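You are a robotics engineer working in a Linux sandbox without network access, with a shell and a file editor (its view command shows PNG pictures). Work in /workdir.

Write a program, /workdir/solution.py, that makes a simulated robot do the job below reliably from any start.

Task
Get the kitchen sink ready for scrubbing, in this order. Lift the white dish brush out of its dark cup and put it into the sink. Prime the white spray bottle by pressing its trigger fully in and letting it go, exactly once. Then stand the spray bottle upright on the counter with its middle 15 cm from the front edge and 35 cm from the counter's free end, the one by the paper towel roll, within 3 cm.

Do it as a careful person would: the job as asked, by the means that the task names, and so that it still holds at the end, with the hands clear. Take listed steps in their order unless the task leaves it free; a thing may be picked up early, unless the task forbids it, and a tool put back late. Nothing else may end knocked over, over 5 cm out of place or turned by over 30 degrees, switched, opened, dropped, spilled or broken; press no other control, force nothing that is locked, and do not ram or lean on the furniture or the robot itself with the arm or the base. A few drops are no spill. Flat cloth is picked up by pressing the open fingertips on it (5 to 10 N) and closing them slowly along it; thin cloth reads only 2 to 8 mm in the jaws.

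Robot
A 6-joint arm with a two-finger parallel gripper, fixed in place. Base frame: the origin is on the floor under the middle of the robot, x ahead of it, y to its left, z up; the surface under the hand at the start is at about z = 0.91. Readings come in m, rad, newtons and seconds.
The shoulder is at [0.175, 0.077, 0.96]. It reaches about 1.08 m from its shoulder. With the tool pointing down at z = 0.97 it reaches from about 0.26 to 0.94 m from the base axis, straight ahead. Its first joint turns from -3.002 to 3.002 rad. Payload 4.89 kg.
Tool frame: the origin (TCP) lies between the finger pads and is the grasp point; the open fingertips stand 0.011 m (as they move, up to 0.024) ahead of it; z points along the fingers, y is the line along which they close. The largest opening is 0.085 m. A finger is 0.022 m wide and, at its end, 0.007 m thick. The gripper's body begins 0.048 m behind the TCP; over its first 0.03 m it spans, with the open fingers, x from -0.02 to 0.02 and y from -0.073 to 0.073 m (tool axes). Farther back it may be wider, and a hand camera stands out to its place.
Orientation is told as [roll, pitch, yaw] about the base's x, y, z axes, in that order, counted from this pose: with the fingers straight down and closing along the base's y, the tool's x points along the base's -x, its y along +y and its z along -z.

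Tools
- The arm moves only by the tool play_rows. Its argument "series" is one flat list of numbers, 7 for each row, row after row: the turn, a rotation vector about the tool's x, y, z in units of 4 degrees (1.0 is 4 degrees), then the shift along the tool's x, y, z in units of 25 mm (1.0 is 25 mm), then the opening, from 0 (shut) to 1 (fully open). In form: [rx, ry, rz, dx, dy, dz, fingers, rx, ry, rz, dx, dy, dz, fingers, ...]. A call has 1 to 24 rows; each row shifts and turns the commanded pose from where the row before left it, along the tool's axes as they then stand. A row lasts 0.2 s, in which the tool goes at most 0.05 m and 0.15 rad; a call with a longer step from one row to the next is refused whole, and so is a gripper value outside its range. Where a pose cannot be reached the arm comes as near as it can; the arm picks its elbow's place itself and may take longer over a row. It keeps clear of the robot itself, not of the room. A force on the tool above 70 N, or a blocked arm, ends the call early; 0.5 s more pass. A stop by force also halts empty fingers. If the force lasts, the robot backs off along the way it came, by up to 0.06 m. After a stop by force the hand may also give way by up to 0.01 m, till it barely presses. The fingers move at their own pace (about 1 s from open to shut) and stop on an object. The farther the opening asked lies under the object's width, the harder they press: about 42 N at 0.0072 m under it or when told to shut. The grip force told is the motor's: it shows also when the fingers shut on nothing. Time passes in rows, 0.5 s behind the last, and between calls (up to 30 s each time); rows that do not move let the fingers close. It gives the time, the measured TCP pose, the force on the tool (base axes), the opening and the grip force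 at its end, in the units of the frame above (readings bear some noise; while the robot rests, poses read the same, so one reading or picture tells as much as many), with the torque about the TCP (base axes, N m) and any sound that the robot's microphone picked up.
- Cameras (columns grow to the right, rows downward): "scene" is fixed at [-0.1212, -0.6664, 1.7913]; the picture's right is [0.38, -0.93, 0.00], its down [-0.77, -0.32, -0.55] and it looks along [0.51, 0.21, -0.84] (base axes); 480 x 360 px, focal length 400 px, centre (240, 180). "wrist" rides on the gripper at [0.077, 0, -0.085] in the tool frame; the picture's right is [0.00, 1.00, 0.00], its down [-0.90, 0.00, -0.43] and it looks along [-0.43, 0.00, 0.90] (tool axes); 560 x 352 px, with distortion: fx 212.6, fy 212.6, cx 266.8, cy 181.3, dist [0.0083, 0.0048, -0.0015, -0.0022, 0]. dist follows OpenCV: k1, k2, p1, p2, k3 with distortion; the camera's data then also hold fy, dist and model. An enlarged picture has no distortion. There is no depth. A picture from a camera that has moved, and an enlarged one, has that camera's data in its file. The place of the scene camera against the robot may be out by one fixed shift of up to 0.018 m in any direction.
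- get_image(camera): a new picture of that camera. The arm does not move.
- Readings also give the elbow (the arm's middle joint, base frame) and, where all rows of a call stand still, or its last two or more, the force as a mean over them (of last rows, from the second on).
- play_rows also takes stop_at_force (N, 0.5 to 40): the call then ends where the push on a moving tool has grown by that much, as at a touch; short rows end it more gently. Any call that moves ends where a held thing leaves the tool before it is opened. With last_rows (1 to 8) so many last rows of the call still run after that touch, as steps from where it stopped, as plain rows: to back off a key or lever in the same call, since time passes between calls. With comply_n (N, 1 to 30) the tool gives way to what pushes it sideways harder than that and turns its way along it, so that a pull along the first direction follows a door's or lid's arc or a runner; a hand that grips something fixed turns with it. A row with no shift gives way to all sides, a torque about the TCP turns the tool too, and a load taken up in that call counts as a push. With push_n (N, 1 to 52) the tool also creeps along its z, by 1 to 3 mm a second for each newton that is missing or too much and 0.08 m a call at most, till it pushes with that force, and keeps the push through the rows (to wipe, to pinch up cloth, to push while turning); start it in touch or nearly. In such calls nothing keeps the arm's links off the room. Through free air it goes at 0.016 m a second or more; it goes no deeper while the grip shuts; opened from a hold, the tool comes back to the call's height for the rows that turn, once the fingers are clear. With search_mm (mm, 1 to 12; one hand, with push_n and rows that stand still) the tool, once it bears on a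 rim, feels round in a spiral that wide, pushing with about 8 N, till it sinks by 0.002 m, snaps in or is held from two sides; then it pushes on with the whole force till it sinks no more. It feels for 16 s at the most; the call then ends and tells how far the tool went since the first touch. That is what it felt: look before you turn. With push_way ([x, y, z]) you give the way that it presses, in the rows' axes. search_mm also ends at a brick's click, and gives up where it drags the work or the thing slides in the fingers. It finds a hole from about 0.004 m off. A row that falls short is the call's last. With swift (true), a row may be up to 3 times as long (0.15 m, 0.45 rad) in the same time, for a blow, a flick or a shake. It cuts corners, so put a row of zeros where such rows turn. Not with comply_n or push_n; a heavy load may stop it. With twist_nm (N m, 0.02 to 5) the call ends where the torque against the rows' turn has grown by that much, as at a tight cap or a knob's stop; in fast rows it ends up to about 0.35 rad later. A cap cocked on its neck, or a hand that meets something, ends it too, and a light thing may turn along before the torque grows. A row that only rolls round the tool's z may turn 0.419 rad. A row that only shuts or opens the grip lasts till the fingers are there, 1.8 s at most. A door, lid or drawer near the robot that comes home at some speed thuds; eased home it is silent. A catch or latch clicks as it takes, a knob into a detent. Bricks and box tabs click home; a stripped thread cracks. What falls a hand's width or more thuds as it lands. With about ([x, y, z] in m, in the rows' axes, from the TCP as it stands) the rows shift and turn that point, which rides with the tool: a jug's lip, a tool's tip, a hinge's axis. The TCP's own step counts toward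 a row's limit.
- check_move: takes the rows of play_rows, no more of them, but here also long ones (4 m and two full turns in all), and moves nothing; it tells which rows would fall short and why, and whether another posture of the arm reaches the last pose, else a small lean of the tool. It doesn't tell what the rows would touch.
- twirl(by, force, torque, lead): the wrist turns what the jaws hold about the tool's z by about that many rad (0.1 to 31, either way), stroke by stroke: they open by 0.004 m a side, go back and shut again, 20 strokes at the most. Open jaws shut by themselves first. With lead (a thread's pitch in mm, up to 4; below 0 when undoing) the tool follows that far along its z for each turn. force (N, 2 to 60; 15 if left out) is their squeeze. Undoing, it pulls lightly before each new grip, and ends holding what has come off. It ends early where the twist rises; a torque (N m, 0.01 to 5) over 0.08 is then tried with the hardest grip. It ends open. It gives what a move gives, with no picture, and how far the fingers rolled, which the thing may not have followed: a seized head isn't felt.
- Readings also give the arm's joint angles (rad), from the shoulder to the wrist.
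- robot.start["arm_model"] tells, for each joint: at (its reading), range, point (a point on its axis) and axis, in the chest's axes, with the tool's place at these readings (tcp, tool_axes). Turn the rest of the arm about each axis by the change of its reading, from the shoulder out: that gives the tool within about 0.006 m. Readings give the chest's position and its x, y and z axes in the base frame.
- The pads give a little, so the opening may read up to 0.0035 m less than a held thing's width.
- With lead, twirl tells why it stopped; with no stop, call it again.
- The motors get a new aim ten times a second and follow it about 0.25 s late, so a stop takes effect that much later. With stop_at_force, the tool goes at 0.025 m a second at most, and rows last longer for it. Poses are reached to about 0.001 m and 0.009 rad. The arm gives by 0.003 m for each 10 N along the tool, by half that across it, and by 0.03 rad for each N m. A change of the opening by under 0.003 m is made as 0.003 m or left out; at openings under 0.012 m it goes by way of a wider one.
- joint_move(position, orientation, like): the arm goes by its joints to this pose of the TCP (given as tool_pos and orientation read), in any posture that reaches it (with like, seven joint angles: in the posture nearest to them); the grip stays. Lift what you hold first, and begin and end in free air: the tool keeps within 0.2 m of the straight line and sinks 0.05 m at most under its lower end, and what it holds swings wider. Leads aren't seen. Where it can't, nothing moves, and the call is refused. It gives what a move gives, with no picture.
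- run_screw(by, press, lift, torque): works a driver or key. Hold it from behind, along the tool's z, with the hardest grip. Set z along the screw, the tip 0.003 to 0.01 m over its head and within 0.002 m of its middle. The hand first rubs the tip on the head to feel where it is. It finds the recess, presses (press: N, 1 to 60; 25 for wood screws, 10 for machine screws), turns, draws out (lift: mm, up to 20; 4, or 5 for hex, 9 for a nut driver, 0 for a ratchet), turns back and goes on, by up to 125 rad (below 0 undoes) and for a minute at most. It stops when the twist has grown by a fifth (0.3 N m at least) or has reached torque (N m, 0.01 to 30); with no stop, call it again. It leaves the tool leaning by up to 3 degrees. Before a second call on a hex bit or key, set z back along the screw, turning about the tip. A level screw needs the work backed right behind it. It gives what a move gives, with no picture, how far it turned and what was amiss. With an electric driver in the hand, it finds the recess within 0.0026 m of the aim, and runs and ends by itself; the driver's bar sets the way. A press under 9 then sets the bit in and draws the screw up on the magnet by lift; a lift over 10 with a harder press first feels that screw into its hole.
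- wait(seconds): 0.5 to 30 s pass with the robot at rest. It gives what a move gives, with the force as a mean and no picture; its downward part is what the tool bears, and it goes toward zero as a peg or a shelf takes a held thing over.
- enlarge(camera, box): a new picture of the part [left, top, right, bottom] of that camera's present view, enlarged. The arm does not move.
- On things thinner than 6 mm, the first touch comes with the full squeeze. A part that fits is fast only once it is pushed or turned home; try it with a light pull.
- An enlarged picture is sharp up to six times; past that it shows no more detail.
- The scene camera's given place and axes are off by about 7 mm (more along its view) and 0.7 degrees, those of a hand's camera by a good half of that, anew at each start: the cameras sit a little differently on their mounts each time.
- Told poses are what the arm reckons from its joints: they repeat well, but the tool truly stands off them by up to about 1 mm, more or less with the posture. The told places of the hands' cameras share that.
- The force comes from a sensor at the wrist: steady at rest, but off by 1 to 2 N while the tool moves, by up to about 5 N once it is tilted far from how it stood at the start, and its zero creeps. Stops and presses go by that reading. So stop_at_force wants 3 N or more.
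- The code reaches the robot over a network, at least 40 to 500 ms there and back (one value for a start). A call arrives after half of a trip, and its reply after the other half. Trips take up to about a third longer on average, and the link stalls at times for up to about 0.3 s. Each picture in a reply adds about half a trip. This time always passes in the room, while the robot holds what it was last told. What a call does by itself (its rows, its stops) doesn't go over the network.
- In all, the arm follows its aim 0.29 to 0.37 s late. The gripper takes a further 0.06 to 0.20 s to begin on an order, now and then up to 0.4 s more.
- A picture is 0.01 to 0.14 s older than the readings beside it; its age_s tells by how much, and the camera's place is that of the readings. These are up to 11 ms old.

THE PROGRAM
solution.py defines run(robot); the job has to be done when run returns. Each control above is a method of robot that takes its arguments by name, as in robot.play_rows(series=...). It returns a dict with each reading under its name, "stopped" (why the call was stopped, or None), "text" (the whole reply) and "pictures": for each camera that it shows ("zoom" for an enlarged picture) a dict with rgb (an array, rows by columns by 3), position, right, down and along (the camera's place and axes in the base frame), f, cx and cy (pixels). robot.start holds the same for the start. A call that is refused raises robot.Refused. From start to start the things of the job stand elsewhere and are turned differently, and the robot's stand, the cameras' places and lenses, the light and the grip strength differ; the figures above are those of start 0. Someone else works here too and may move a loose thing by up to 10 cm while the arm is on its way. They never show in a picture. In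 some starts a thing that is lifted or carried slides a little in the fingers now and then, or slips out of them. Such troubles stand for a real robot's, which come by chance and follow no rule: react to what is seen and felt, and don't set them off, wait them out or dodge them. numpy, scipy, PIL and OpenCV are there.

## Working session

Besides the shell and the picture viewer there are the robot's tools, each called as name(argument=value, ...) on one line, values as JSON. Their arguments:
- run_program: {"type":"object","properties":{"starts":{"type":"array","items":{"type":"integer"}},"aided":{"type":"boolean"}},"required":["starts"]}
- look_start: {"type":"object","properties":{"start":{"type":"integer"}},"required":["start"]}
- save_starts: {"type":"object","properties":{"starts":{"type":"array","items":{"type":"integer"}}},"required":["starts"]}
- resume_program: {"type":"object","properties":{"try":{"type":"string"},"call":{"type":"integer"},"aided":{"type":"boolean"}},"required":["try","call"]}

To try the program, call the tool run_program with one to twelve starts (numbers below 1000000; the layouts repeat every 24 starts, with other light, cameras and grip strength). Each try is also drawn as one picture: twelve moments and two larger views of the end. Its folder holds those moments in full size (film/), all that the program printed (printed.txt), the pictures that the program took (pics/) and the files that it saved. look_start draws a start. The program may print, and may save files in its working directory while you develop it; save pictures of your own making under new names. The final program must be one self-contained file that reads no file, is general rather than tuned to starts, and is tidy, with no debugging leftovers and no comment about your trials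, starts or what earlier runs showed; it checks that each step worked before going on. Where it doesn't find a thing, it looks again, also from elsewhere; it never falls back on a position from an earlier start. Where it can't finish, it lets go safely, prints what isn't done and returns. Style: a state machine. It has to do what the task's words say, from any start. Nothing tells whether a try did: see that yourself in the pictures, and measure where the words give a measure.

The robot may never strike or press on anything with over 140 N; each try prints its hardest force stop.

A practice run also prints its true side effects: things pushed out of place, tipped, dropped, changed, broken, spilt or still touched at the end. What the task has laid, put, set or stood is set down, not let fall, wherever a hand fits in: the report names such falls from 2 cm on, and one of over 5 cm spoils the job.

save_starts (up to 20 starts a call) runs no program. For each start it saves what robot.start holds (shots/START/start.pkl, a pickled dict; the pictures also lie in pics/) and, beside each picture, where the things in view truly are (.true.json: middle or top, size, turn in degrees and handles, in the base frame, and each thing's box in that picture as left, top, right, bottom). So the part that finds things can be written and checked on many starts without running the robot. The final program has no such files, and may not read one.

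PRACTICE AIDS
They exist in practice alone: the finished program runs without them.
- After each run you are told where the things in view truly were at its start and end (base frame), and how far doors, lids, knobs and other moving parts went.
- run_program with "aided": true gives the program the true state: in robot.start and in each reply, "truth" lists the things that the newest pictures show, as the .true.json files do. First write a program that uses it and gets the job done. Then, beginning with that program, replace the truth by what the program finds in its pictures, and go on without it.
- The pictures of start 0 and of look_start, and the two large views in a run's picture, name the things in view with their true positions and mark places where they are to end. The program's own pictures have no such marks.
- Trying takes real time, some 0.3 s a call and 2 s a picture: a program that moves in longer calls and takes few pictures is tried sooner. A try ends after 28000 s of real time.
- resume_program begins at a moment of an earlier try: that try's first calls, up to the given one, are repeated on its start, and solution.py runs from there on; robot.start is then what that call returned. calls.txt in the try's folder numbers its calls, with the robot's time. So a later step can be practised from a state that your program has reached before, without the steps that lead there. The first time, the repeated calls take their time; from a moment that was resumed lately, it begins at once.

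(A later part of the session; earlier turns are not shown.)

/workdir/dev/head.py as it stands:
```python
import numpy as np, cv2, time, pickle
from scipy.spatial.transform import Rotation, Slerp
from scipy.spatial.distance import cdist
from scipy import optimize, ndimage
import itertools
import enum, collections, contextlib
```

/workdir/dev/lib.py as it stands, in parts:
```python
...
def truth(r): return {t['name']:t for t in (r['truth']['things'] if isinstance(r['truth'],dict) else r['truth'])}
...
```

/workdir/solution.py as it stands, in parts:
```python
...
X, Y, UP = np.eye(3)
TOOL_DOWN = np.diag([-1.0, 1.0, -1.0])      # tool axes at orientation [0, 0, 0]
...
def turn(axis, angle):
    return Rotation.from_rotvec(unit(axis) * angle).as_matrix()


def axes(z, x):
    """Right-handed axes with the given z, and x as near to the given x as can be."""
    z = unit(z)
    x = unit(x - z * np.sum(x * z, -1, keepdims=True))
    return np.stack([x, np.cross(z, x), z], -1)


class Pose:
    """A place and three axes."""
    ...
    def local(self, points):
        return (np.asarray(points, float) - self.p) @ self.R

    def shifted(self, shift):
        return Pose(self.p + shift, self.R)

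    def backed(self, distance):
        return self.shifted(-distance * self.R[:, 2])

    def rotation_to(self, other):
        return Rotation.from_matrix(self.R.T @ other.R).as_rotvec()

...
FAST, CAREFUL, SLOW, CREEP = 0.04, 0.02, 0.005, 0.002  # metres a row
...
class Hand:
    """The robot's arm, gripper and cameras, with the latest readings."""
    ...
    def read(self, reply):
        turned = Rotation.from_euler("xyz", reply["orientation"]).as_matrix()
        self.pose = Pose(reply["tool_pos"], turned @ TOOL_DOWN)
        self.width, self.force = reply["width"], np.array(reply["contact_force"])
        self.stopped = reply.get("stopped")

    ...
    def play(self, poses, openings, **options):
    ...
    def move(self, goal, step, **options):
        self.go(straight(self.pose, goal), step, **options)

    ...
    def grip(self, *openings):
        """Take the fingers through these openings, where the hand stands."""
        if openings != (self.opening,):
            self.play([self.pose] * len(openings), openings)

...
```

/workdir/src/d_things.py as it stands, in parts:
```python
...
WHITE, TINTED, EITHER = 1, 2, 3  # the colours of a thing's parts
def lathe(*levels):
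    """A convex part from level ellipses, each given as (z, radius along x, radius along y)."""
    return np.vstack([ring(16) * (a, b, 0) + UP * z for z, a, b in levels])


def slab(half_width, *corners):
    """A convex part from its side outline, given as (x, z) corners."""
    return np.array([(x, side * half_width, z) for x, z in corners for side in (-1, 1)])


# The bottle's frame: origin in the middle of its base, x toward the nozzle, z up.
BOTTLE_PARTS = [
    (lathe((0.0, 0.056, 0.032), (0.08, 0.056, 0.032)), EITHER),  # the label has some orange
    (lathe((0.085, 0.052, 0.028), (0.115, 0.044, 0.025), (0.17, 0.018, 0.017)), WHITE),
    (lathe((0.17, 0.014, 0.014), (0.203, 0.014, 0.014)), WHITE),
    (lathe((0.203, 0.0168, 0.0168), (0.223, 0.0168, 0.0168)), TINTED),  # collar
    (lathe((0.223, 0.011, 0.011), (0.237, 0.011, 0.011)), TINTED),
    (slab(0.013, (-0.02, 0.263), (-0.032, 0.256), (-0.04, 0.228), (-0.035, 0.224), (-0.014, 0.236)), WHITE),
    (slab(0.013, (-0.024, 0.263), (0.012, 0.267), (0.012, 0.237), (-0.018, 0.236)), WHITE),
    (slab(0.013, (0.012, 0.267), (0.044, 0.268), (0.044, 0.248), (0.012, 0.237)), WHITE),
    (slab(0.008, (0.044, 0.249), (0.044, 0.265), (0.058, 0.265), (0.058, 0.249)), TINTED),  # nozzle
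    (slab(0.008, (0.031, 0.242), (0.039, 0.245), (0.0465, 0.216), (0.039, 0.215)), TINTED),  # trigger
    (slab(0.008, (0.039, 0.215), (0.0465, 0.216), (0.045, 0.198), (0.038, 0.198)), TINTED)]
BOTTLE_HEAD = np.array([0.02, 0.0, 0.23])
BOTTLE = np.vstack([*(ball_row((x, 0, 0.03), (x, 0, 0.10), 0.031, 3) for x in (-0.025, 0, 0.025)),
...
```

View /workdir/dev/m.png

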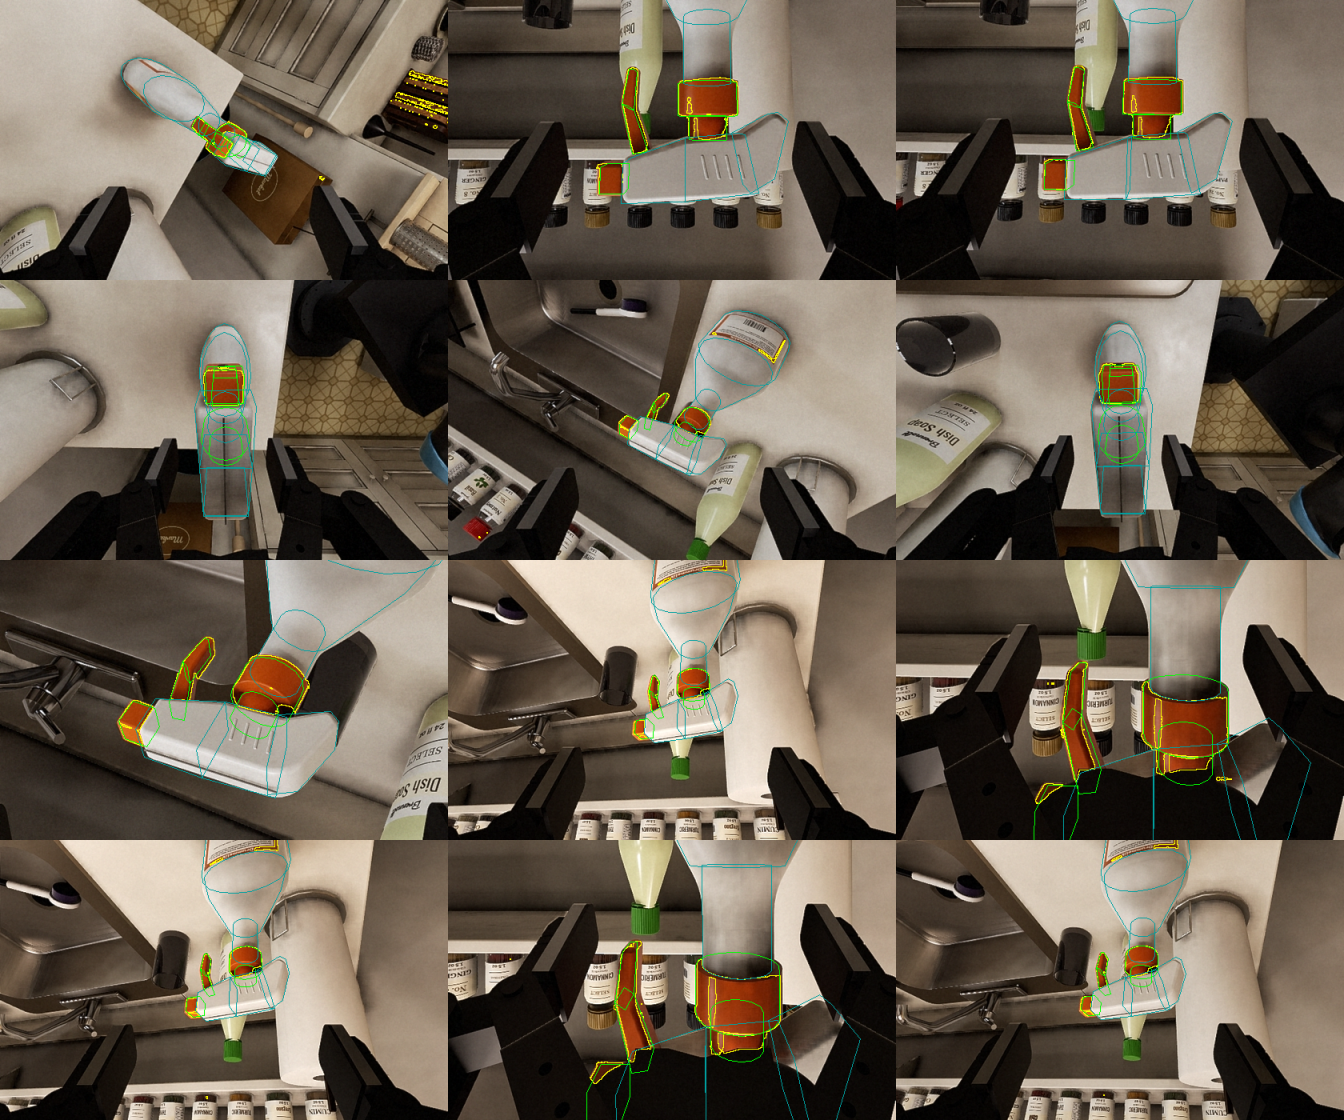

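```bash
cd /workdir && python3 - <<'E'
s=open('src/d_things.py').read()
a=s.index('BOTTLE_PARTS = [');b=s.index('BOTTLE_HEAD =')
s=s[:a]+'''BOTTLE_PARTS = [
    (lathe((0.0, 0.056, 0.032), (0.08, 0.056, 0.032)), EITHER),  # the label has some orange
    (lathe((0.085, 0.052, 0.028), (0.115, 0.044, 0.025), (0.17, 0.018, 0.017)), WHITE),
    (lathe((0.17, 0.013, 0.013), (0.208, 0.013, 0.013)), WHITE),
    (lathe((0.208, 0.016, 0.016), (0.2255, 0.016, 0.016)), TINTED),  # collar
    (lathe((0.2255, 0.01, 0.01), (0.238, 0.01, 0.01)), TINTED),
    (slab(0.012, (-0.02, 0.263), (-0.032, 0.256), (-0.04, 0.229), (-0.035, 0.225), (-0.014, 0.235)), WHITE),
    (slab(0.012, (-0.024, 0.263), (0.012, 0.267), (0.012, 0.238), (-0.018, 0.235)), WHITE),
    (slab(0.012, (0.012, 0.267), (0.043, 0.268), (0.043, 0.249), (0.012, 0.238)), WHITE),
    (slab(0.0075, (0.043, 0.2515), (0.043, 0.2645), (0.055, 0.2645), (0.055, 0.2515)), TINTED),  # nozzle
    (slab(0.0065, (0.033, 0.244), (0.039, 0.245), (0.045, 0.2195), (0.041, 0.222)), TINTED),  # trigger
    (slab(0.0065, (0.041, 0.222), (0.045, 0.2195), (0.042, 0.201), (0.0395, 0.201)), TINTED)]
'''+s[b:]
open('src/d_things.py','w').write(s)
E
cat > dev/exp_press.py <<'E'
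def run(robot):
    import sys;sys.path.insert(0,'/workdir/dev');import lib
    T={};last=[None]
    def rd(self,reply):
        turned = Rotation.from_euler("xyz", reply["orientation"]).as_matrix()
        self.pose = Pose(reply["tool_pos"], turned @ TOOL_DOWN)
        self.width, self.force = reply["width"], np.array(reply["contact_force"])
        self.stopped = reply.get("stopped");last[0]=reply
        if 'truth' in reply: T.update(lib.truth(reply))
    Hand.read=rd
    hand=Hand.__new__(Hand);hand.robot=robot;hand.read(robot.start);hand.opening=0.085
    robot.get_image(camera='wrist');hand.grip(.085,.085)
    def B():
        t=T['spray bottle'];R=turn(UP,np.radians(t['yaw']-180));return Pose(np.array(t['centre'])-R@[0.002,0,0.135],R)
    for tilt,h,back in EXP:
        b=B();z=np.cos(tilt)*Y-np.sin(tilt)*UP
        g=b@Pose([0.015,0,h],axes(z,-UP)).backed(back)
        hand.move(g.backed(0.05),0.01);hand.move(g,SLOW,stop_at_force=5);hand.move(g,SLOW)
        print('== ',tilt,h,back,'moved',np.round(b.local(B().p)*1000))
        at=lambda w:g.shifted(b.R[:,0]*np.clip((w-0.061)/2,-0.0055,0))
        hand.play([at(w) for w in(.078,.071,.065,.065)],[.078,.071,.065,.065])
        for w in (.061,.057,.0535,.05,.0465,.043,0):
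            hand.play([at(w)]*2,[w]*2);r=last[0]
            print(w,r['width'],r['finger_force'],T['spray bottle trigger']['now'],np.round(b.local(B().p)*1000),T['spray bottle']['tilt'],'click' in r['text'],r['contact_force'])
        ws=[.046,.05,.054,.058,.062,.068,.076,.085,.085];hand.play([at(w) for w in ws],ws);r=last[0]
        print('released',T['spray bottle trigger']['now'],np.round(b.local(B().p)*1000),np.round(np.degrees(b.rotation_to(B())[2])),'click' in r['text'])
        hand.move(g.backed(0.05),0.01)
E
(cat dev/head.py src/[a-e]_*.py; echo "EXP=[(0.45,0.202,0.003),(0.45,0.205,0.003),(0.45,0.199,0.003),(0.6,0.200,0.003)]"; cat dev/exp_press.py) > solution.py
```

```text
(no output)
```

resume_program(try="runs/022_start14", call=43, aided=true)

```text
start 14: the program crashed; ended at 132 s after 30 calls; force stops 0; side effects: spray cleaner is still touched; picture: runs/023_start14/film.png
truly, at the start (base frame, m): dish brush middle [0.359, -0.648, 1.044], turned -146.0 degrees; kitchen sink middle [0.096, -0.866, 0.826], turned -45.0 degrees; spray bottle trigger middle [0.366, -0.402, 1.135], turned to -0.0 degrees (shut 0.0, open 20.0); spray bottle middle [0.392, -0.376, 1.045], turned 45.0 degrees; kitchen counter top [0.361, -0.417, 0.91], turned -45.0 degrees; paper towel roll middle [0.594, -0.493, 1.058], turned -45.0 degrees; paprika jar middle [0.696, -0.525, 1.25], turned -97.0 degrees; cumin jar middle [0.649, -0.572, 1.25], turned -133.0 degrees; paper towel stand middle [0.591, -0.491, 1.075], turned 155.0 degrees; oregano jar middle [0.602, -0.619, 1.25], turned -166.0 degrees; dish soap bottle middle [0.508, -0.607, 1.035], turned -75.0 degrees; turmeric jar middle [0.556, -0.665, 1.25], turned -156.0 degrees
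truly, at the end (base frame, m): dish brush middle [0.054, -0.805, 0.771], turned 121.0 degrees; kitchen sink middle [0.096, -0.866, 0.826], turned -45.0 degrees; spray bottle trigger middle [0.35, -0.331, 1.136], turned to -0.0 degrees (shut 0.0, open 20.0); spray bottle middle [0.368, -0.298, 1.046], turned 52.0 degrees; kitchen counter top [0.361, -0.417, 0.91], turned -45.0 degrees; paper towel roll middle [0.594, -0.493, 1.058], turned -45.0 degrees; dish soap bottle middle [0.508, -0.607, 1.035], turned -75.0 degrees; paper towel stand middle [0.591, -0.491, 1.075], turned 155.0 degrees; top counter drawer middle [0.408, -0.471, 0.766], slid to 0.0 (shut 0.0, open 0.359); brush cup middle [0.399, -0.671, 0.96], turned -45.0 degrees; oregano jar middle [0.602, -0.619, 1.25], turned -166.0 degrees; cumin jar middle [0.649, -0.572, 1.25], turned -133.0 degrees; turmeric jar middle [0.556, -0.665, 1.25], turned -156.0 degrees; paprika jar middle [0.696, -0.525, 1.25], turned -97.0 degrees
truly, parts that move: spray bottle trigger turns from 0 (shut) to 20 (open) degrees: -0 at the start, -0 to 20 on the way, -0 at the end; faucet spout turns from -35 (shut) to 35 (open) degrees: 0 at the start, 0 to 0 on the way, 0 at the end; faucet lever turns from 0 (shut) to 30 (open) degrees: -0 at the start, -0 to -0 on the way, -0 at the end; top counter drawer slides from 0 (shut) to 359 (open) mm: 0 at the start, 0 to 0 on the way, 0 at the end
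==  0.45 0.202 0.003 moved [0. 0. 0.]
0.061 0.062 7.9 1.3 [1. 0. 0.] 0 False [-4.3, -2.1, 0.7]
0.057 0.0556 9.9 11.3 [2. 1. 0.] 1 False [-3.5, -1.9, -0.7]
0.0535 0.0536 12.1 13.7 [4. 0. 1.] 3 True [-2.0, -0.4, -0.3]
0.05 0.05 9.1 17.9 [6. 0. 2.] 4 True [-3.2, -1.4, -0.3]
0.0465 0.0484 17.7 20.0 [7. 0. 3.] 5 True [-3.1, -1.6, -2.6]
0.043 0.048 16.4 20.0 [8. 1. 3.] 5 False [-3.8, -1.5, -0.9]
0 0.0476 24.4 20.0 [7. 0. 3.] 5 False [-3.0, -1.6, -0.7]
released -0.0 [13. -5.  1.] -6.0 False
==  0.45 0.205 0.003 moved [-9. -7. -1.]
0.061 0.0628 10.5 1.2 [-2. -4.  0.] 3 False [-2.1, 0.6, -0.2]
0.057 0.0604 11.8 5.3 [-1. -4. -1.] 2 True [-3.1, 0.1, 0.2]
0.0535 0.0548 14.6 16.7 [ 1. -4. -1.] 2 True [-2.3, -0.1, 3.0]
0.05 0.0532 15.0 19.2 [ 0. -3.  0.] 2 False [-4.4, -1.1, 4.9]
0.0465 0.0532 24.7 20.0 [ 0. -3.  0.] 2 False [-3.7, -1.3, 5.1]
0.043 0.0532 24.2 20.0 [ 0. -3.  0.] 2 False [-3.5, -1.3, 7.1]
0 0.0532 24.6 20.0 [ 0. -3.  0.] 2 False [-3.7, -1.0, 7.7]
released -0.0 [ -2. -10.  -1.] -1.0 False
Traceback (most recent call last):
  File "solution.py", line 868, in run
    hand.move(g.backed(0.05),0.01);hand.move(g,SLOW,stop_at_force=5);hand.move(g,SLOW)
                                   ~~~~~~~~~^^^^^^^^^^^^^^^^^^^^^^^^
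  File "solution.py", line 817, in move
    self.go(straight(self.pose, goal), step, **options)
    ~~~~~~~^^^^^^^^^^^^^^^^^^^^^^^^^^^^^^^^^^^^^^^^^^^^
  File "solution.py", line 814, in go
    raise Trouble(self.stopped)
<run_path>.Trouble: stopped in row 5: the force on the tool changed by as much as was asked; the commanded pose now lies on the row's line, as far along as the tool got
```

```bash
cd /workdir && python3 - <<'E'
s=open('dev/exp_press.py').read()
s=s[:s.index('    for tilt,h,back in EXP:')]+'''    for tilt,h,back,drop,roll,lastw in EXP:
        b=B();z=np.cos(tilt)*Y-np.sin(tilt)*UP
        g=b@Pose([0.0145,0,h],axes(z,-UP)).backed(back)
        hand.move(g.backed(0.04),0.01);hand.move(g,SLOW)
        m=np.round(b.local(B().p)*1000)
        def at(w):
            t=np.clip((0.061-w)/0.013,0,1)
            return Pose(g.p-t*(0.0065*b.R[:,0]+drop*UP),turn(b.R[:,1],t*roll)@g.R)
        ws=[.078,.071,.065,.061,.057,.053,.049,.045]+[lastw]*3
        hand.play([at(w) for w in ws],ws);r=last[0]
        C=lambda:np.round(b.local(T['spray bottle']['centre'])*1000-(2,0,135)).astype(int)
        out=f"{(tilt,h,back,drop,roll,lastw)} w {r['width']} ff {r['finger_force']} trig {T['spray bottle trigger']['now']} c {C()} tilt {T['spray bottle']['tilt']} F {r['contact_force']} {[l for l in r['text'].split(chr(10)) if 'heard' in l]}"
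        ws=[.045,.049,.053,.057,.061,.065,.071,.078,.085,.085];hand.play([at(w) for w in ws],ws);r=last[0]
        out+=f" | rel {C()} {T['spray bottle']['tilt']} {'click' in r['text']}"
        hand.move(g.backed(0.06),0.01);hand.read(robot.wait(seconds=3))
        print(out,C(),np.round(np.degrees(b.rotation_to(B())[2])),m if abs(m).max()>1 else '')
'''
open('dev/exp_press.py','w').write(s)
E
(cat dev/head.py src/[a-e]_*.py; echo "EXP=[(0.45,0.202,0.003,0,0,0),(0.45,0.202,0.003,0.002,0,0),(0.45,0.202,0.003,0.002,0.05,0),(0.45,0.199,0.003,0.002,0,0),(0.45,0.199,0.003,0,0,0),(0.45,0.204,0.003,0.002,0,0),(0.45,0.204,0.003,0,0,0),(0.45,0.196,0.003,0.002,0,0),(0.45,0.193,0.003,0,0,0)]"; cat dev/exp_press.py) > solution.py
```

```text
(no output)
```

resume_program(try="runs/022_start14", call=43, aided=true)

```text
start 14: the program ran to its end; ended at 233 s after 56 calls; force stops 0; side effects: none; picture: runs/024_start14/film.png
truly, at the start (base frame, m): dish brush middle [0.359, -0.648, 1.044], turned -146.0 degrees; kitchen sink middle [0.096, -0.866, 0.826], turned -45.0 degrees; spray bottle trigger middle [0.366, -0.402, 1.135], turned to -0.0 degrees (shut 0.0, open 20.0); spray bottle middle [0.392, -0.376, 1.045], turned 45.0 degrees; kitchen counter top [0.361, -0.417, 0.91], turned -45.0 degrees; paper towel roll middle [0.594, -0.493, 1.058], turned -45.0 degrees; paprika jar middle [0.696, -0.525, 1.25], turned -97.0 degrees; cumin jar middle [0.649, -0.572, 1.25], turned -133.0 degrees; paper towel stand middle [0.591, -0.491, 1.075], turned 155.0 degrees; oregano jar middle [0.602, -0.619, 1.25], turned -166.0 degrees; dish soap bottle middle [0.508, -0.607, 1.035], turned -75.0 degrees; turmeric jar middle [0.556, -0.665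, 1.25], turned -156.0 degrees
truly, at the end (base frame, m): dish brush middle [0.054, -0.805, 0.771], turned 121.0 degrees; kitchen sink middle [0.096, -0.866, 0.826], turned -45.0 degrees; spray bottle trigger middle [0.339, -0.415, 1.135], turned to -0.0 degrees (shut 0.0, open 20.0); spray bottle middle [0.368, -0.393, 1.045], turned 37.0 degrees; kitchen counter top [0.361, -0.417, 0.91], turned -45.0 degrees; paper towel roll middle [0.594, -0.493, 1.058], turned -45.0 degrees; dish soap bottle middle [0.508, -0.607, 1.035], turned -75.0 degrees; paper towel stand middle [0.591, -0.491, 1.075], turned 155.0 degrees; brush cup middle [0.399, -0.671, 0.96], turned -45.0 degrees; top counter drawer middle [0.408, -0.471, 0.766], slid to 0.0 (shut 0.0, open 0.359); oregano jar middle [0.602, -0.619, 1.25], turned -166.0 degrees; turmeric jar middle [0.556, -0.665, 1.25], turned -156.0 degrees; cumin jar middle [0.649, -0.572, 1.25], turned -133.0 degrees; cinnamon jar middle [0.509, -0.712, 1.25], turned -145.0 degrees; paprika jar middle [0.696, -0.525, 1.25], turned -97.0 degrees; thyme jar middle [0.462, -0.759, 1.25], turned -103.0 degrees
truly, parts that move: spray bottle trigger turns from 0 (shut) to 20 (open) degrees: -0 at the start, -0 to 20 on the way, -0 at the end; top counter drawer slides from 0 (shut) to 359 (open) mm: 0 at the start, 0 to 0 on the way, 0 at the end
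(0.45, 0.202, 0.003, 0, 0, 0) w 0.0512 ff 22.6 trig 20.0 c [0 1 0] tilt 1 F [-3.5, -1.2, -0.9] ['heard: click'] | rel [1 0 0] 0 False [1 0 0] -1.0 
(0.45, 0.202, 0.003, 0.002, 0, 0) w 0.0504 ff 24.6 trig 20.0 c [1 1 0] tilt 1 F [-4.1, -1.3, 2.7] ['heard: click'] | rel [ 4 -1  0] 0 False [ 4 -1  0] 0.0 
(0.45, 0.202, 0.003, 0.002, 0.05, 0) w 0.05 ff 25.6 trig 20.0 c [1 1 0] tilt 0 F [-4.7, -2.1, 2.8] ['heard: click'] | rel [3 0 0] 0 True [3 0 0] -1.0 
(0.45, 0.199, 0.003, 0.002, 0, 0) w 0.0492 ff 24.5 trig 20.0 c [1 1 0] tilt 1 F [-4.0, -1.7, 3.3] ['heard: click'] | rel [ 5 -1  0] 0 False [ 5 -1  0] -1.0 
(0.45, 0.199, 0.003, 0, 0, 0) w 0.0496 ff 25.6 trig 20.0 c [1 2 0] tilt 1 F [-3.9, -1.7, -0.9] ['heard: click'] | rel [3 0 0] 0 False [3 0 0] -1.0 
(0.45, 0.204, 0.003, 0.002, 0, 0) w 0.0524 ff 25.5 trig 20.0 c [0 1 0] tilt 1 F [-4.7, -1.8, 4.7] ['heard: click'] | rel [ 1 -1  0] 0 False [ 1 -1  0] -1.0 
(0.45, 0.204, 0.003, 0, 0, 0) w 0.0524 ff 25.3 trig 20.0 c [-1  1  0] tilt 1 F [-3.8, -1.4, 2.5] ['heard: click'] | rel [ 1 -1  0] 0 False [ 1 -1  0] -1.0 
(0.45, 0.196, 0.003, 0.002, 0, 0) w 0.0452 ff 23.1 trig 20.0 c [1 3 0] tilt 1 F [-1.6, -0.5, 2.0] ['heard: click'] | rel [3 0 0] 0 True [3 0 0] 0.0 
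(0.45, 0.193, 0.003, 0, 0, 0) w 0.0428 ff 25.0 trig 20.0 c [3 2 1] tilt 2 F [-1.9, -1.7, 2.1] ['heard: click'] | rel [ 9 -1  0] 0 False [ 9 -1  0] -2.0
```

```bash
cd /workdir && python3 - <<'E'
s=open('dev/exp_press.py').read()
s=s[:s.index('    for tilt,h,back')]+'''    tilt,h,back=0.45,0.202,0.003
    b=B();z=np.cos(tilt)*Y-np.sin(tilt)*UP
    g=b@Pose([0.015,0,h],axes(z,-UP)).backed(back)
    hand.move(g.backed(0.05),0.01);hand.move(g,SLOW,stop_at_force=5);hand.move(g,SLOW)
    at=lambda w:g.shifted(b.R[:,0]*np.clip((w-0.061)/2,-0.0055,0))
    hand.play([at(w) for w in(.078,.071,.065,.065)],[.078,.071,.065,.065])
    for w in (.061,.057,.0535):
        hand.play([at(w)]*2,[w]*2);r=last[0]
        print(w,r['width'],r['finger_force'],T['spray bottle trigger']['now'],'click' in r['text'])
        if 'click' in r['text']: print(r['text'][:700],{k:v for k,v in r.items() if k not in('text','truth')});break
'''
open('dev/exp_press2.py','w').write(s)
E
cat dev/head.py src/[a-e]_*.py dev/exp_press2.py > solution.py
```

```text
(no output)
```

resume_program(try="runs/022_start14", call=43, aided=true)

```text
start 14: the program ran to its end; ended at 93 s after 8 calls; force stops 0; side effects: spray cleaner is still touched; spray cleaner trigger is still touched; picture: runs/025_start14/film.png
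truly, at the start (base frame, m): dish brush middle [0.359, -0.648, 1.044], turned -146.0 degrees; kitchen sink middle [0.096, -0.866, 0.826], turned -45.0 degrees; spray bottle trigger middle [0.366, -0.402, 1.135], turned to -0.0 degrees (shut 0.0, open 20.0); spray bottle middle [0.392, -0.376, 1.045], turned 45.0 degrees; kitchen counter top [0.361, -0.417, 0.91], turned -45.0 degrees; paper towel roll middle [0.594, -0.493, 1.058], turned -45.0 degrees; paprika jar middle [0.696, -0.525, 1.25], turned -97.0 degrees; cumin jar middle [0.649, -0.572, 1.25], turned -133.0 degrees; paper towel stand middle [0.591, -0.491, 1.075], turned 155.0 degrees; oregano jar middle [0.602, -0.619, 1.25], turned -166.0 degrees; dish soap bottle middle [0.508, -0.607, 1.035], turned -75.0 degrees; turmeric jar middle [0.556, -0.665, 1.25], turned -156.0 degrees
truly, at the end (base frame, m): dish brush middle [0.054, -0.805, 0.771], turned 121.0 degrees; kitchen sink middle [0.096, -0.866, 0.826], turned -45.0 degrees; spray bottle trigger middle [0.368, -0.4, 1.136], turned to 12.0 degrees (shut 0.0, open 20.0); spray bottle middle [0.39, -0.379, 1.045], turned 42.0 degrees; kitchen counter top [0.361, -0.417, 0.91], turned -45.0 degrees; paper towel roll middle [0.594, -0.493, 1.058], turned -45.0 degrees; dish soap bottle middle [0.508, -0.607, 1.035], turned -75.0 degrees; paper towel stand middle [0.591, -0.491, 1.075], turned 155.0 degrees; brush cup middle [0.399, -0.671, 0.96], turned -45.0 degrees; oregano jar middle [0.602, -0.619, 1.25], turned -166.0 degrees; cumin jar middle [0.649, -0.572, 1.25], turned -133.0 degrees; top counter drawer middle [0.408, -0.471, 0.766], slid to 0.0 (shut 0.0, open 0.359); turmeric jar middle [0.556, -0.665, 1.25], turned -156.0 degrees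; paprika jar middle [0.696, -0.525, 1.25], turned -97.0 degrees; cinnamon jar middle [0.509, -0.712, 1.25], turned -145.0 degrees; thyme jar middle [0.462, -0.759, 1.25], turned -103.0 degrees
truly, parts that move: spray bottle trigger turns from 0 (shut) to 20 (open) degrees: -0 at the start, -0 to 12 on the way, 12 at the end; top counter drawer slides from 0 (shut) to 359 (open) mm: 0 at the start, 0 to 0 on the way, 0 at the end
0.061 0.0624 1.5 -0.0 False
0.057 0.0552 9.9 12.0 True
time: 92.8
tool_pos: [0.3819, -0.3818, 1.1123]
orientation: [0.012, -1.121, -0.796]
contact_force: [-3.8, -2.1, -0.5]
ft_torque: [0.25, -0.41, 0.57]
width: 0.0552
finger_force: 9.9
joint angles: [-1.429, -0.272, 0.0, 2.494, 3.246, 0.997, -0.312]
elbow: [0.0509, 0.1142, 1.3691]
joints allow a turn about the tool's z of: [3.316, -2.618]
chest position: [-0.0002, -0.0002, 0.9601]
chest axes: [[1.0, 0.0, 0.0001], [0.0, 1.0, 0.0001], [-0.0001, -0.0001, 1.0]]
heard: click {'stopped': None, 'time': 92.8, 'tool_pos': [0.3819, -0.3818, 1.1123], 'orientation': [0.012, -1.121, -0.796], 'contact_force': [-3.8, -2.1, -0.5], 'ft_torque': [0.25, -0.41, 0.57], 'width': 0.0552, 'finger_force': 9.9, 'joint angles': [-1.429, -0.272, 0.0, 2.494, 3.246, 0.997, -0.312], 'elbow': [0.0509, 0.1142, 1.3691], "joints allow a turn about the tool's z of": [3.316, -2.618], 'chest position': [-0.0002, -0.0002, 0.9601], 'chest axes': [[1.0, 0.0, 0.0001], [0.0, 1.0, 0.0001], [-0.0001, -0.0001, 1.0]], 'heard': 'click', 'pictures': {}}
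```

```bash
cd /workdir && python3 - <<'E'
s=open('dev/exp_press.py').read()
s=s[:s.index('    for tilt,h,back')]+'''    tilt,h,back=0.45,0.202,0.003
    for name,phases in EXP:
        b=B();z=np.cos(tilt)*Y-np.sin(tilt)*UP
        g=b@Pose([0.0145,0,h],axes(z,-UP)).backed(back)
        hand.move(g.backed(0.04),0.01);hand.move(g,SLOW)
        C=lambda:np.round(b.local(T['spray bottle']['centre'])*1000-(2,0,135)).astype(int).tolist()
        out=name
        for ph in phases:
            hand.play([g.shifted(-x/1000*b.R[:,0]) for w,x in ph],[w/1000 for w,x in ph]);r=last[0]
            out+=f" | w{r['width']} f{r['finger_force']} t{T['spray bottle trigger']['now']} {C()} {r.get('heard','')}"
        hand.move(g.backed(0.06),0.01);hand.read(robot.wait(seconds=2))
        print(out,C(),np.round(np.degrees(b.rotation_to(B())[2])))
'''
open('dev/exp_press2.py','w').write(s)
E
(cat dev/head.py src/[a-e]_*.py; cat <<'E'
near=[(75,0),(67,0)]
cyc=[(0,3),(0,5),(0,5),(0,5),(0,5),(75,0),(75,0),(75,0),(75,0),(75,0)]
EXP=[('twice',[near,cyc+cyc]),
('fast follow',[near,[(67,2.5),(0,5),(0,5),(0,5)],[(0,2.5),(85,0),(85,0)]]),
('fast follow2',[near,[(0,5),(0,5),(0,5)],[(85,0),(85,0)]]),
('fast still',[near,[(0,0),(0,0),(0,0)],[(85,0),(85,0)]]),
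('fast pre',[near+[(67,3)],[(0,3),(0,3),(0,3)],[(85,3),(85,3)]]),
('fast pre',[near+[(67,3)],[(0,4),(0,5),(0,5)],[(0,3),(85,3),(85,3)]]),
('ramp',[near,[(61,0),(57,2),(53,4),(49,5),(45,5),(0,5),(0,5)],[(49,5),(53,4),(57,2),(61,0),(65,0),(75,0),(85,0)]]),
]
E
cat dev/exp_press2.py) > solution.py
```

```text
(no output)
```

resume_program(try="runs/022_start14", call=43, aided=true)

```text
start 14: the program ran to its end; ended at 186 s after 50 calls; force stops 0; side effects: none; picture: runs/026_start14/film.png
truly, at the start (base frame, m): dish brush middle [0.359, -0.648, 1.044], turned -146.0 degrees; kitchen sink middle [0.096, -0.866, 0.826], turned -45.0 degrees; spray bottle trigger middle [0.366, -0.402, 1.135], turned to -0.0 degrees (shut 0.0, open 20.0); spray bottle middle [0.392, -0.376, 1.045], turned 45.0 degrees; kitchen counter top [0.361, -0.417, 0.91], turned -45.0 degrees; paper towel roll middle [0.594, -0.493, 1.058], turned -45.0 degrees; paprika jar middle [0.696, -0.525, 1.25], turned -97.0 degrees; cumin jar middle [0.649, -0.572, 1.25], turned -133.0 degrees; paper towel stand middle [0.591, -0.491, 1.075], turned 155.0 degrees; oregano jar middle [0.602, -0.619, 1.25], turned -166.0 degrees; dish soap bottle middle [0.508, -0.607, 1.035], turned -75.0 degrees; turmeric jar middle [0.556, -0.665, 1.25], turned -156.0 degrees
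truly, at the end (base frame, m): dish brush middle [0.054, -0.805, 0.771], turned 121.0 degrees; kitchen sink middle [0.096, -0.866, 0.826], turned -45.0 degrees; spray bottle trigger middle [0.3, -0.394, 1.135], turned to -0.0 degrees (shut 0.0, open 20.0); spray bottle middle [0.336, -0.388, 1.045], turned 9.0 degrees; kitchen counter top [0.361, -0.417, 0.91], turned -45.0 degrees; paper towel roll middle [0.594, -0.493, 1.058], turned -45.0 degrees; dish soap bottle middle [0.508, -0.607, 1.035], turned -75.0 degrees; paper towel stand middle [0.591, -0.491, 1.075], turned 155.0 degrees; brush cup middle [0.399, -0.671, 0.96], turned -45.0 degrees; top counter drawer middle [0.408, -0.471, 0.766], slid to 0.0 (shut 0.0, open 0.359); oregano jar middle [0.602, -0.619, 1.25], turned -166.0 degrees; cumin jar middle [0.649, -0.572, 1.25], turned -133.0 degrees; turmeric jar middle [0.556, -0.665, 1.25], turned -156.0 degrees; paprika jar middle [0.696, -0.525, 1.25], turned -97.0 degrees; cinnamon jar middle [0.509, -0.712, 1.25], turned -145.0 degrees
truly, parts that move: spray bottle trigger turns from 0 (shut) to 20 (open) degrees: -0 at the start, -0 to 20 on the way, -0 at the end; top counter drawer slides from 0 (shut) to 359 (open) mm: 0 at the start, 0 to 0 on the way, 0 at the end
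twice | w0.0672 f0.1 t-0.0 [0, 0, 0]  | w0.0752 f0.0 t-0.0 [5, -1, 0] click, click [5, -1, 0] -1.0
fast follow | w0.0672 f0.1 t-0.0 [0, 0, 0]  | w0.0508 f24.9 t20.0 [2, 2, 0] click | w0.0852 f0.0 t-0.0 [4, 0, 0]  [4, 0, 0] -1.0
fast follow2 | w0.0672 f0.1 t-0.0 [0, 0, 0]  | w0.05 f23.4 t20.0 [4, 2, 1] click | w0.0852 f0.0 t-0.0 [9, -1, 0]  [9, -1, 0] -2.0
fast still | w0.0672 f0.2 t-0.0 [0, 0, 0]  | w0.0504 f23.9 t20.0 [9, 1, 1] click | w0.0852 f0.5 t-0.0 [13, -2, 0]  [15, -9, 0] -16.0
fast pre | w0.0676 f0.6 t-0.0 [0, 0, 0]  | w0.05 f24.0 t20.0 [6, 2, 1] click | w0.0852 f0.2 t-0.0 [9, -3, 1]  [13, -9, 0] -15.0
fast pre | w0.0672 f0.4 t-0.0 [0, 0, 0]  | w0.0508 f25.7 t20.0 [1, 3, 0] click | w0.0852 f0.0 t-0.0 [4, 0, 0]  [4, 0, 0] 0.0
ramp | w0.0672 f0.1 t-0.0 [0, 0, 0]  | w0.0512 f23.3 t20.0 [2, 2, 0] click | w0.0852 f0.0 t-0.0 [5, -1, 0]  [5, -1, 0] -1.0
```

```bash
cd /workdir && (cat dev/head.py src/[a-e]_*.py; cat <<'E'
near=[(78,2),(72,4),(67,6),(67,6)]
press=[(0,6)]*3
near2=[(78,0),(72,2),(67,3),(67,3)]
EXP=[('C',[near,press,[(66,6),(66,6),(66,6),(66,5),(66,4),(70,3),(75,3),(85,3)]]),
('A',[near,press,[(0,3),(85,0),(85,0)]]),
('B',[near,press,[(85,3),(85,0),(85,0)]]),
('D',[near2,[(0,6.5)]*3,[(66,3),(66,1),(66,0),(70,0),(75,0),(85,0)]]),
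('C7',[[(78,2),(72,5),(67,7),(67,7.5)],[(0,7.5)]*3,[(66,7),(66,6),(66,5),(66,4),(66,3),(70,2),(75,2),(85,2)]]),
('C',[near,press,[(66,6),(66,6),(66,6),(66,5),(66,4),(70,3),(75,3),(85,3)]]),
('D',[near2,[(0,6.5)]*3,[(66,3),(66,1),(66,0),(70,0),(75,0),(85,0)]]),
]
E
cat dev/exp_press2.py) > solution.py
```

```text
(no output)
```

resume_program(try="runs/022_start14", call=43, aided=true)

```text
start 14: the program ran to its end; ended at 192 s after 51 calls; force stops 0; side effects: none; picture: runs/027_start14/film.png
truly, at the start (base frame, m): dish brush middle [0.359, -0.648, 1.044], turned -146.0 degrees; kitchen sink middle [0.096, -0.866, 0.826], turned -45.0 degrees; spray bottle trigger middle [0.366, -0.402, 1.135], turned to -0.0 degrees (shut 0.0, open 20.0); spray bottle middle [0.392, -0.376, 1.045], turned 45.0 degrees; kitchen counter top [0.361, -0.417, 0.91], turned -45.0 degrees; paper towel roll middle [0.594, -0.493, 1.058], turned -45.0 degrees; paprika jar middle [0.696, -0.525, 1.25], turned -97.0 degrees; cumin jar middle [0.649, -0.572, 1.25], turned -133.0 degrees; paper towel stand middle [0.591, -0.491, 1.075], turned 155.0 degrees; oregano jar middle [0.602, -0.619, 1.25], turned -166.0 degrees; dish soap bottle middle [0.508, -0.607, 1.035], turned -75.0 degrees; turmeric jar middle [0.556, -0.665, 1.25], turned -156.0 degrees
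truly, at the end (base frame, m): dish brush middle [0.054, -0.805, 0.771], turned 121.0 degrees; kitchen sink middle [0.096, -0.866, 0.826], turned -45.0 degrees; spray bottle trigger middle [0.287, -0.358, 1.135], turned to -0.0 degrees (shut 0.0, open 20.0); spray bottle middle [0.32, -0.342, 1.045], turned 27.0 degrees; kitchen counter top [0.361, -0.417, 0.91], turned -45.0 degrees; paper towel roll middle [0.594, -0.493, 1.058], turned -45.0 degrees; dish soap bottle middle [0.508, -0.607, 1.035], turned -75.0 degrees; paper towel stand middle [0.591, -0.491, 1.075], turned 155.0 degrees; top counter drawer middle [0.408, -0.471, 0.766], slid to 0.0 (shut 0.0, open 0.359); brush cup middle [0.399, -0.671, 0.96], turned -45.0 degrees
truly, parts that move: spray bottle trigger turns from 0 (shut) to 20 (open) degrees: -0 at the start, -0 to 20 on the way, -0 at the end; top counter drawer slides from 0 (shut) to 359 (open) mm: 0 at the start, 0 to 0 on the way, 0 at the end
C | w0.0672 f0.5 t-0.0 [-2, 1, 1]  | w0.05 f25.0 t20.0 [1, 3, 1] click | w0.0848 f0.0 t-0.0 [5, -1, 0]  [5, -1, 0] -1.0
A | w0.0672 f1.5 t-0.0 [-3, 0, 0]  | w0.0492 f23.2 t20.0 [4, 3, 2] click | w0.0852 f0.2 t-0.0 [14, -3, 1]  [7, -51, 2] 0.0
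B | w0.0676 f0.1 t-0.0 [-9, -8, -1]  | w0.05 f23.9 t20.0 [4, -3, 0] click | w0.0852 f0.0 t-0.0 [-11, -10, -2]  [-11, -10, -2] -3.0
D | w0.0676 f0.5 t-0.0 [0, 0, 0]  | w0.0496 f24.0 t20.0 [3, 2, 1] click | w0.0852 f0.0 t-0.0 [9, -1, 0]  [9, -1, 0] -1.0
C7 | w0.0676 f0.5 t-0.0 [-3, 0, 1]  | w0.05 f25.2 t20.0 [0, 3, 1] click | w0.0848 f0.2 t-0.0 [4, -1, 0]  [4, -1, 0] -1.0
C | w0.0676 f0.9 t-0.0 [-2, 0, 0]  | w0.0496 f23.4 t20.0 [4, 3, 1] click | w0.0852 f0.0 t-0.0 [10, -3, 0]  [11, -7, 0] -11.0
D | w0.0672 f0.0 t-0.0 [0, 0, 0]  | w0.0504 f25.0 t20.0 [1, 3, 1] click | w0.0848 f0.0 t-0.0 [4, -1, 0]  [4, -1, 0] -1.0
```

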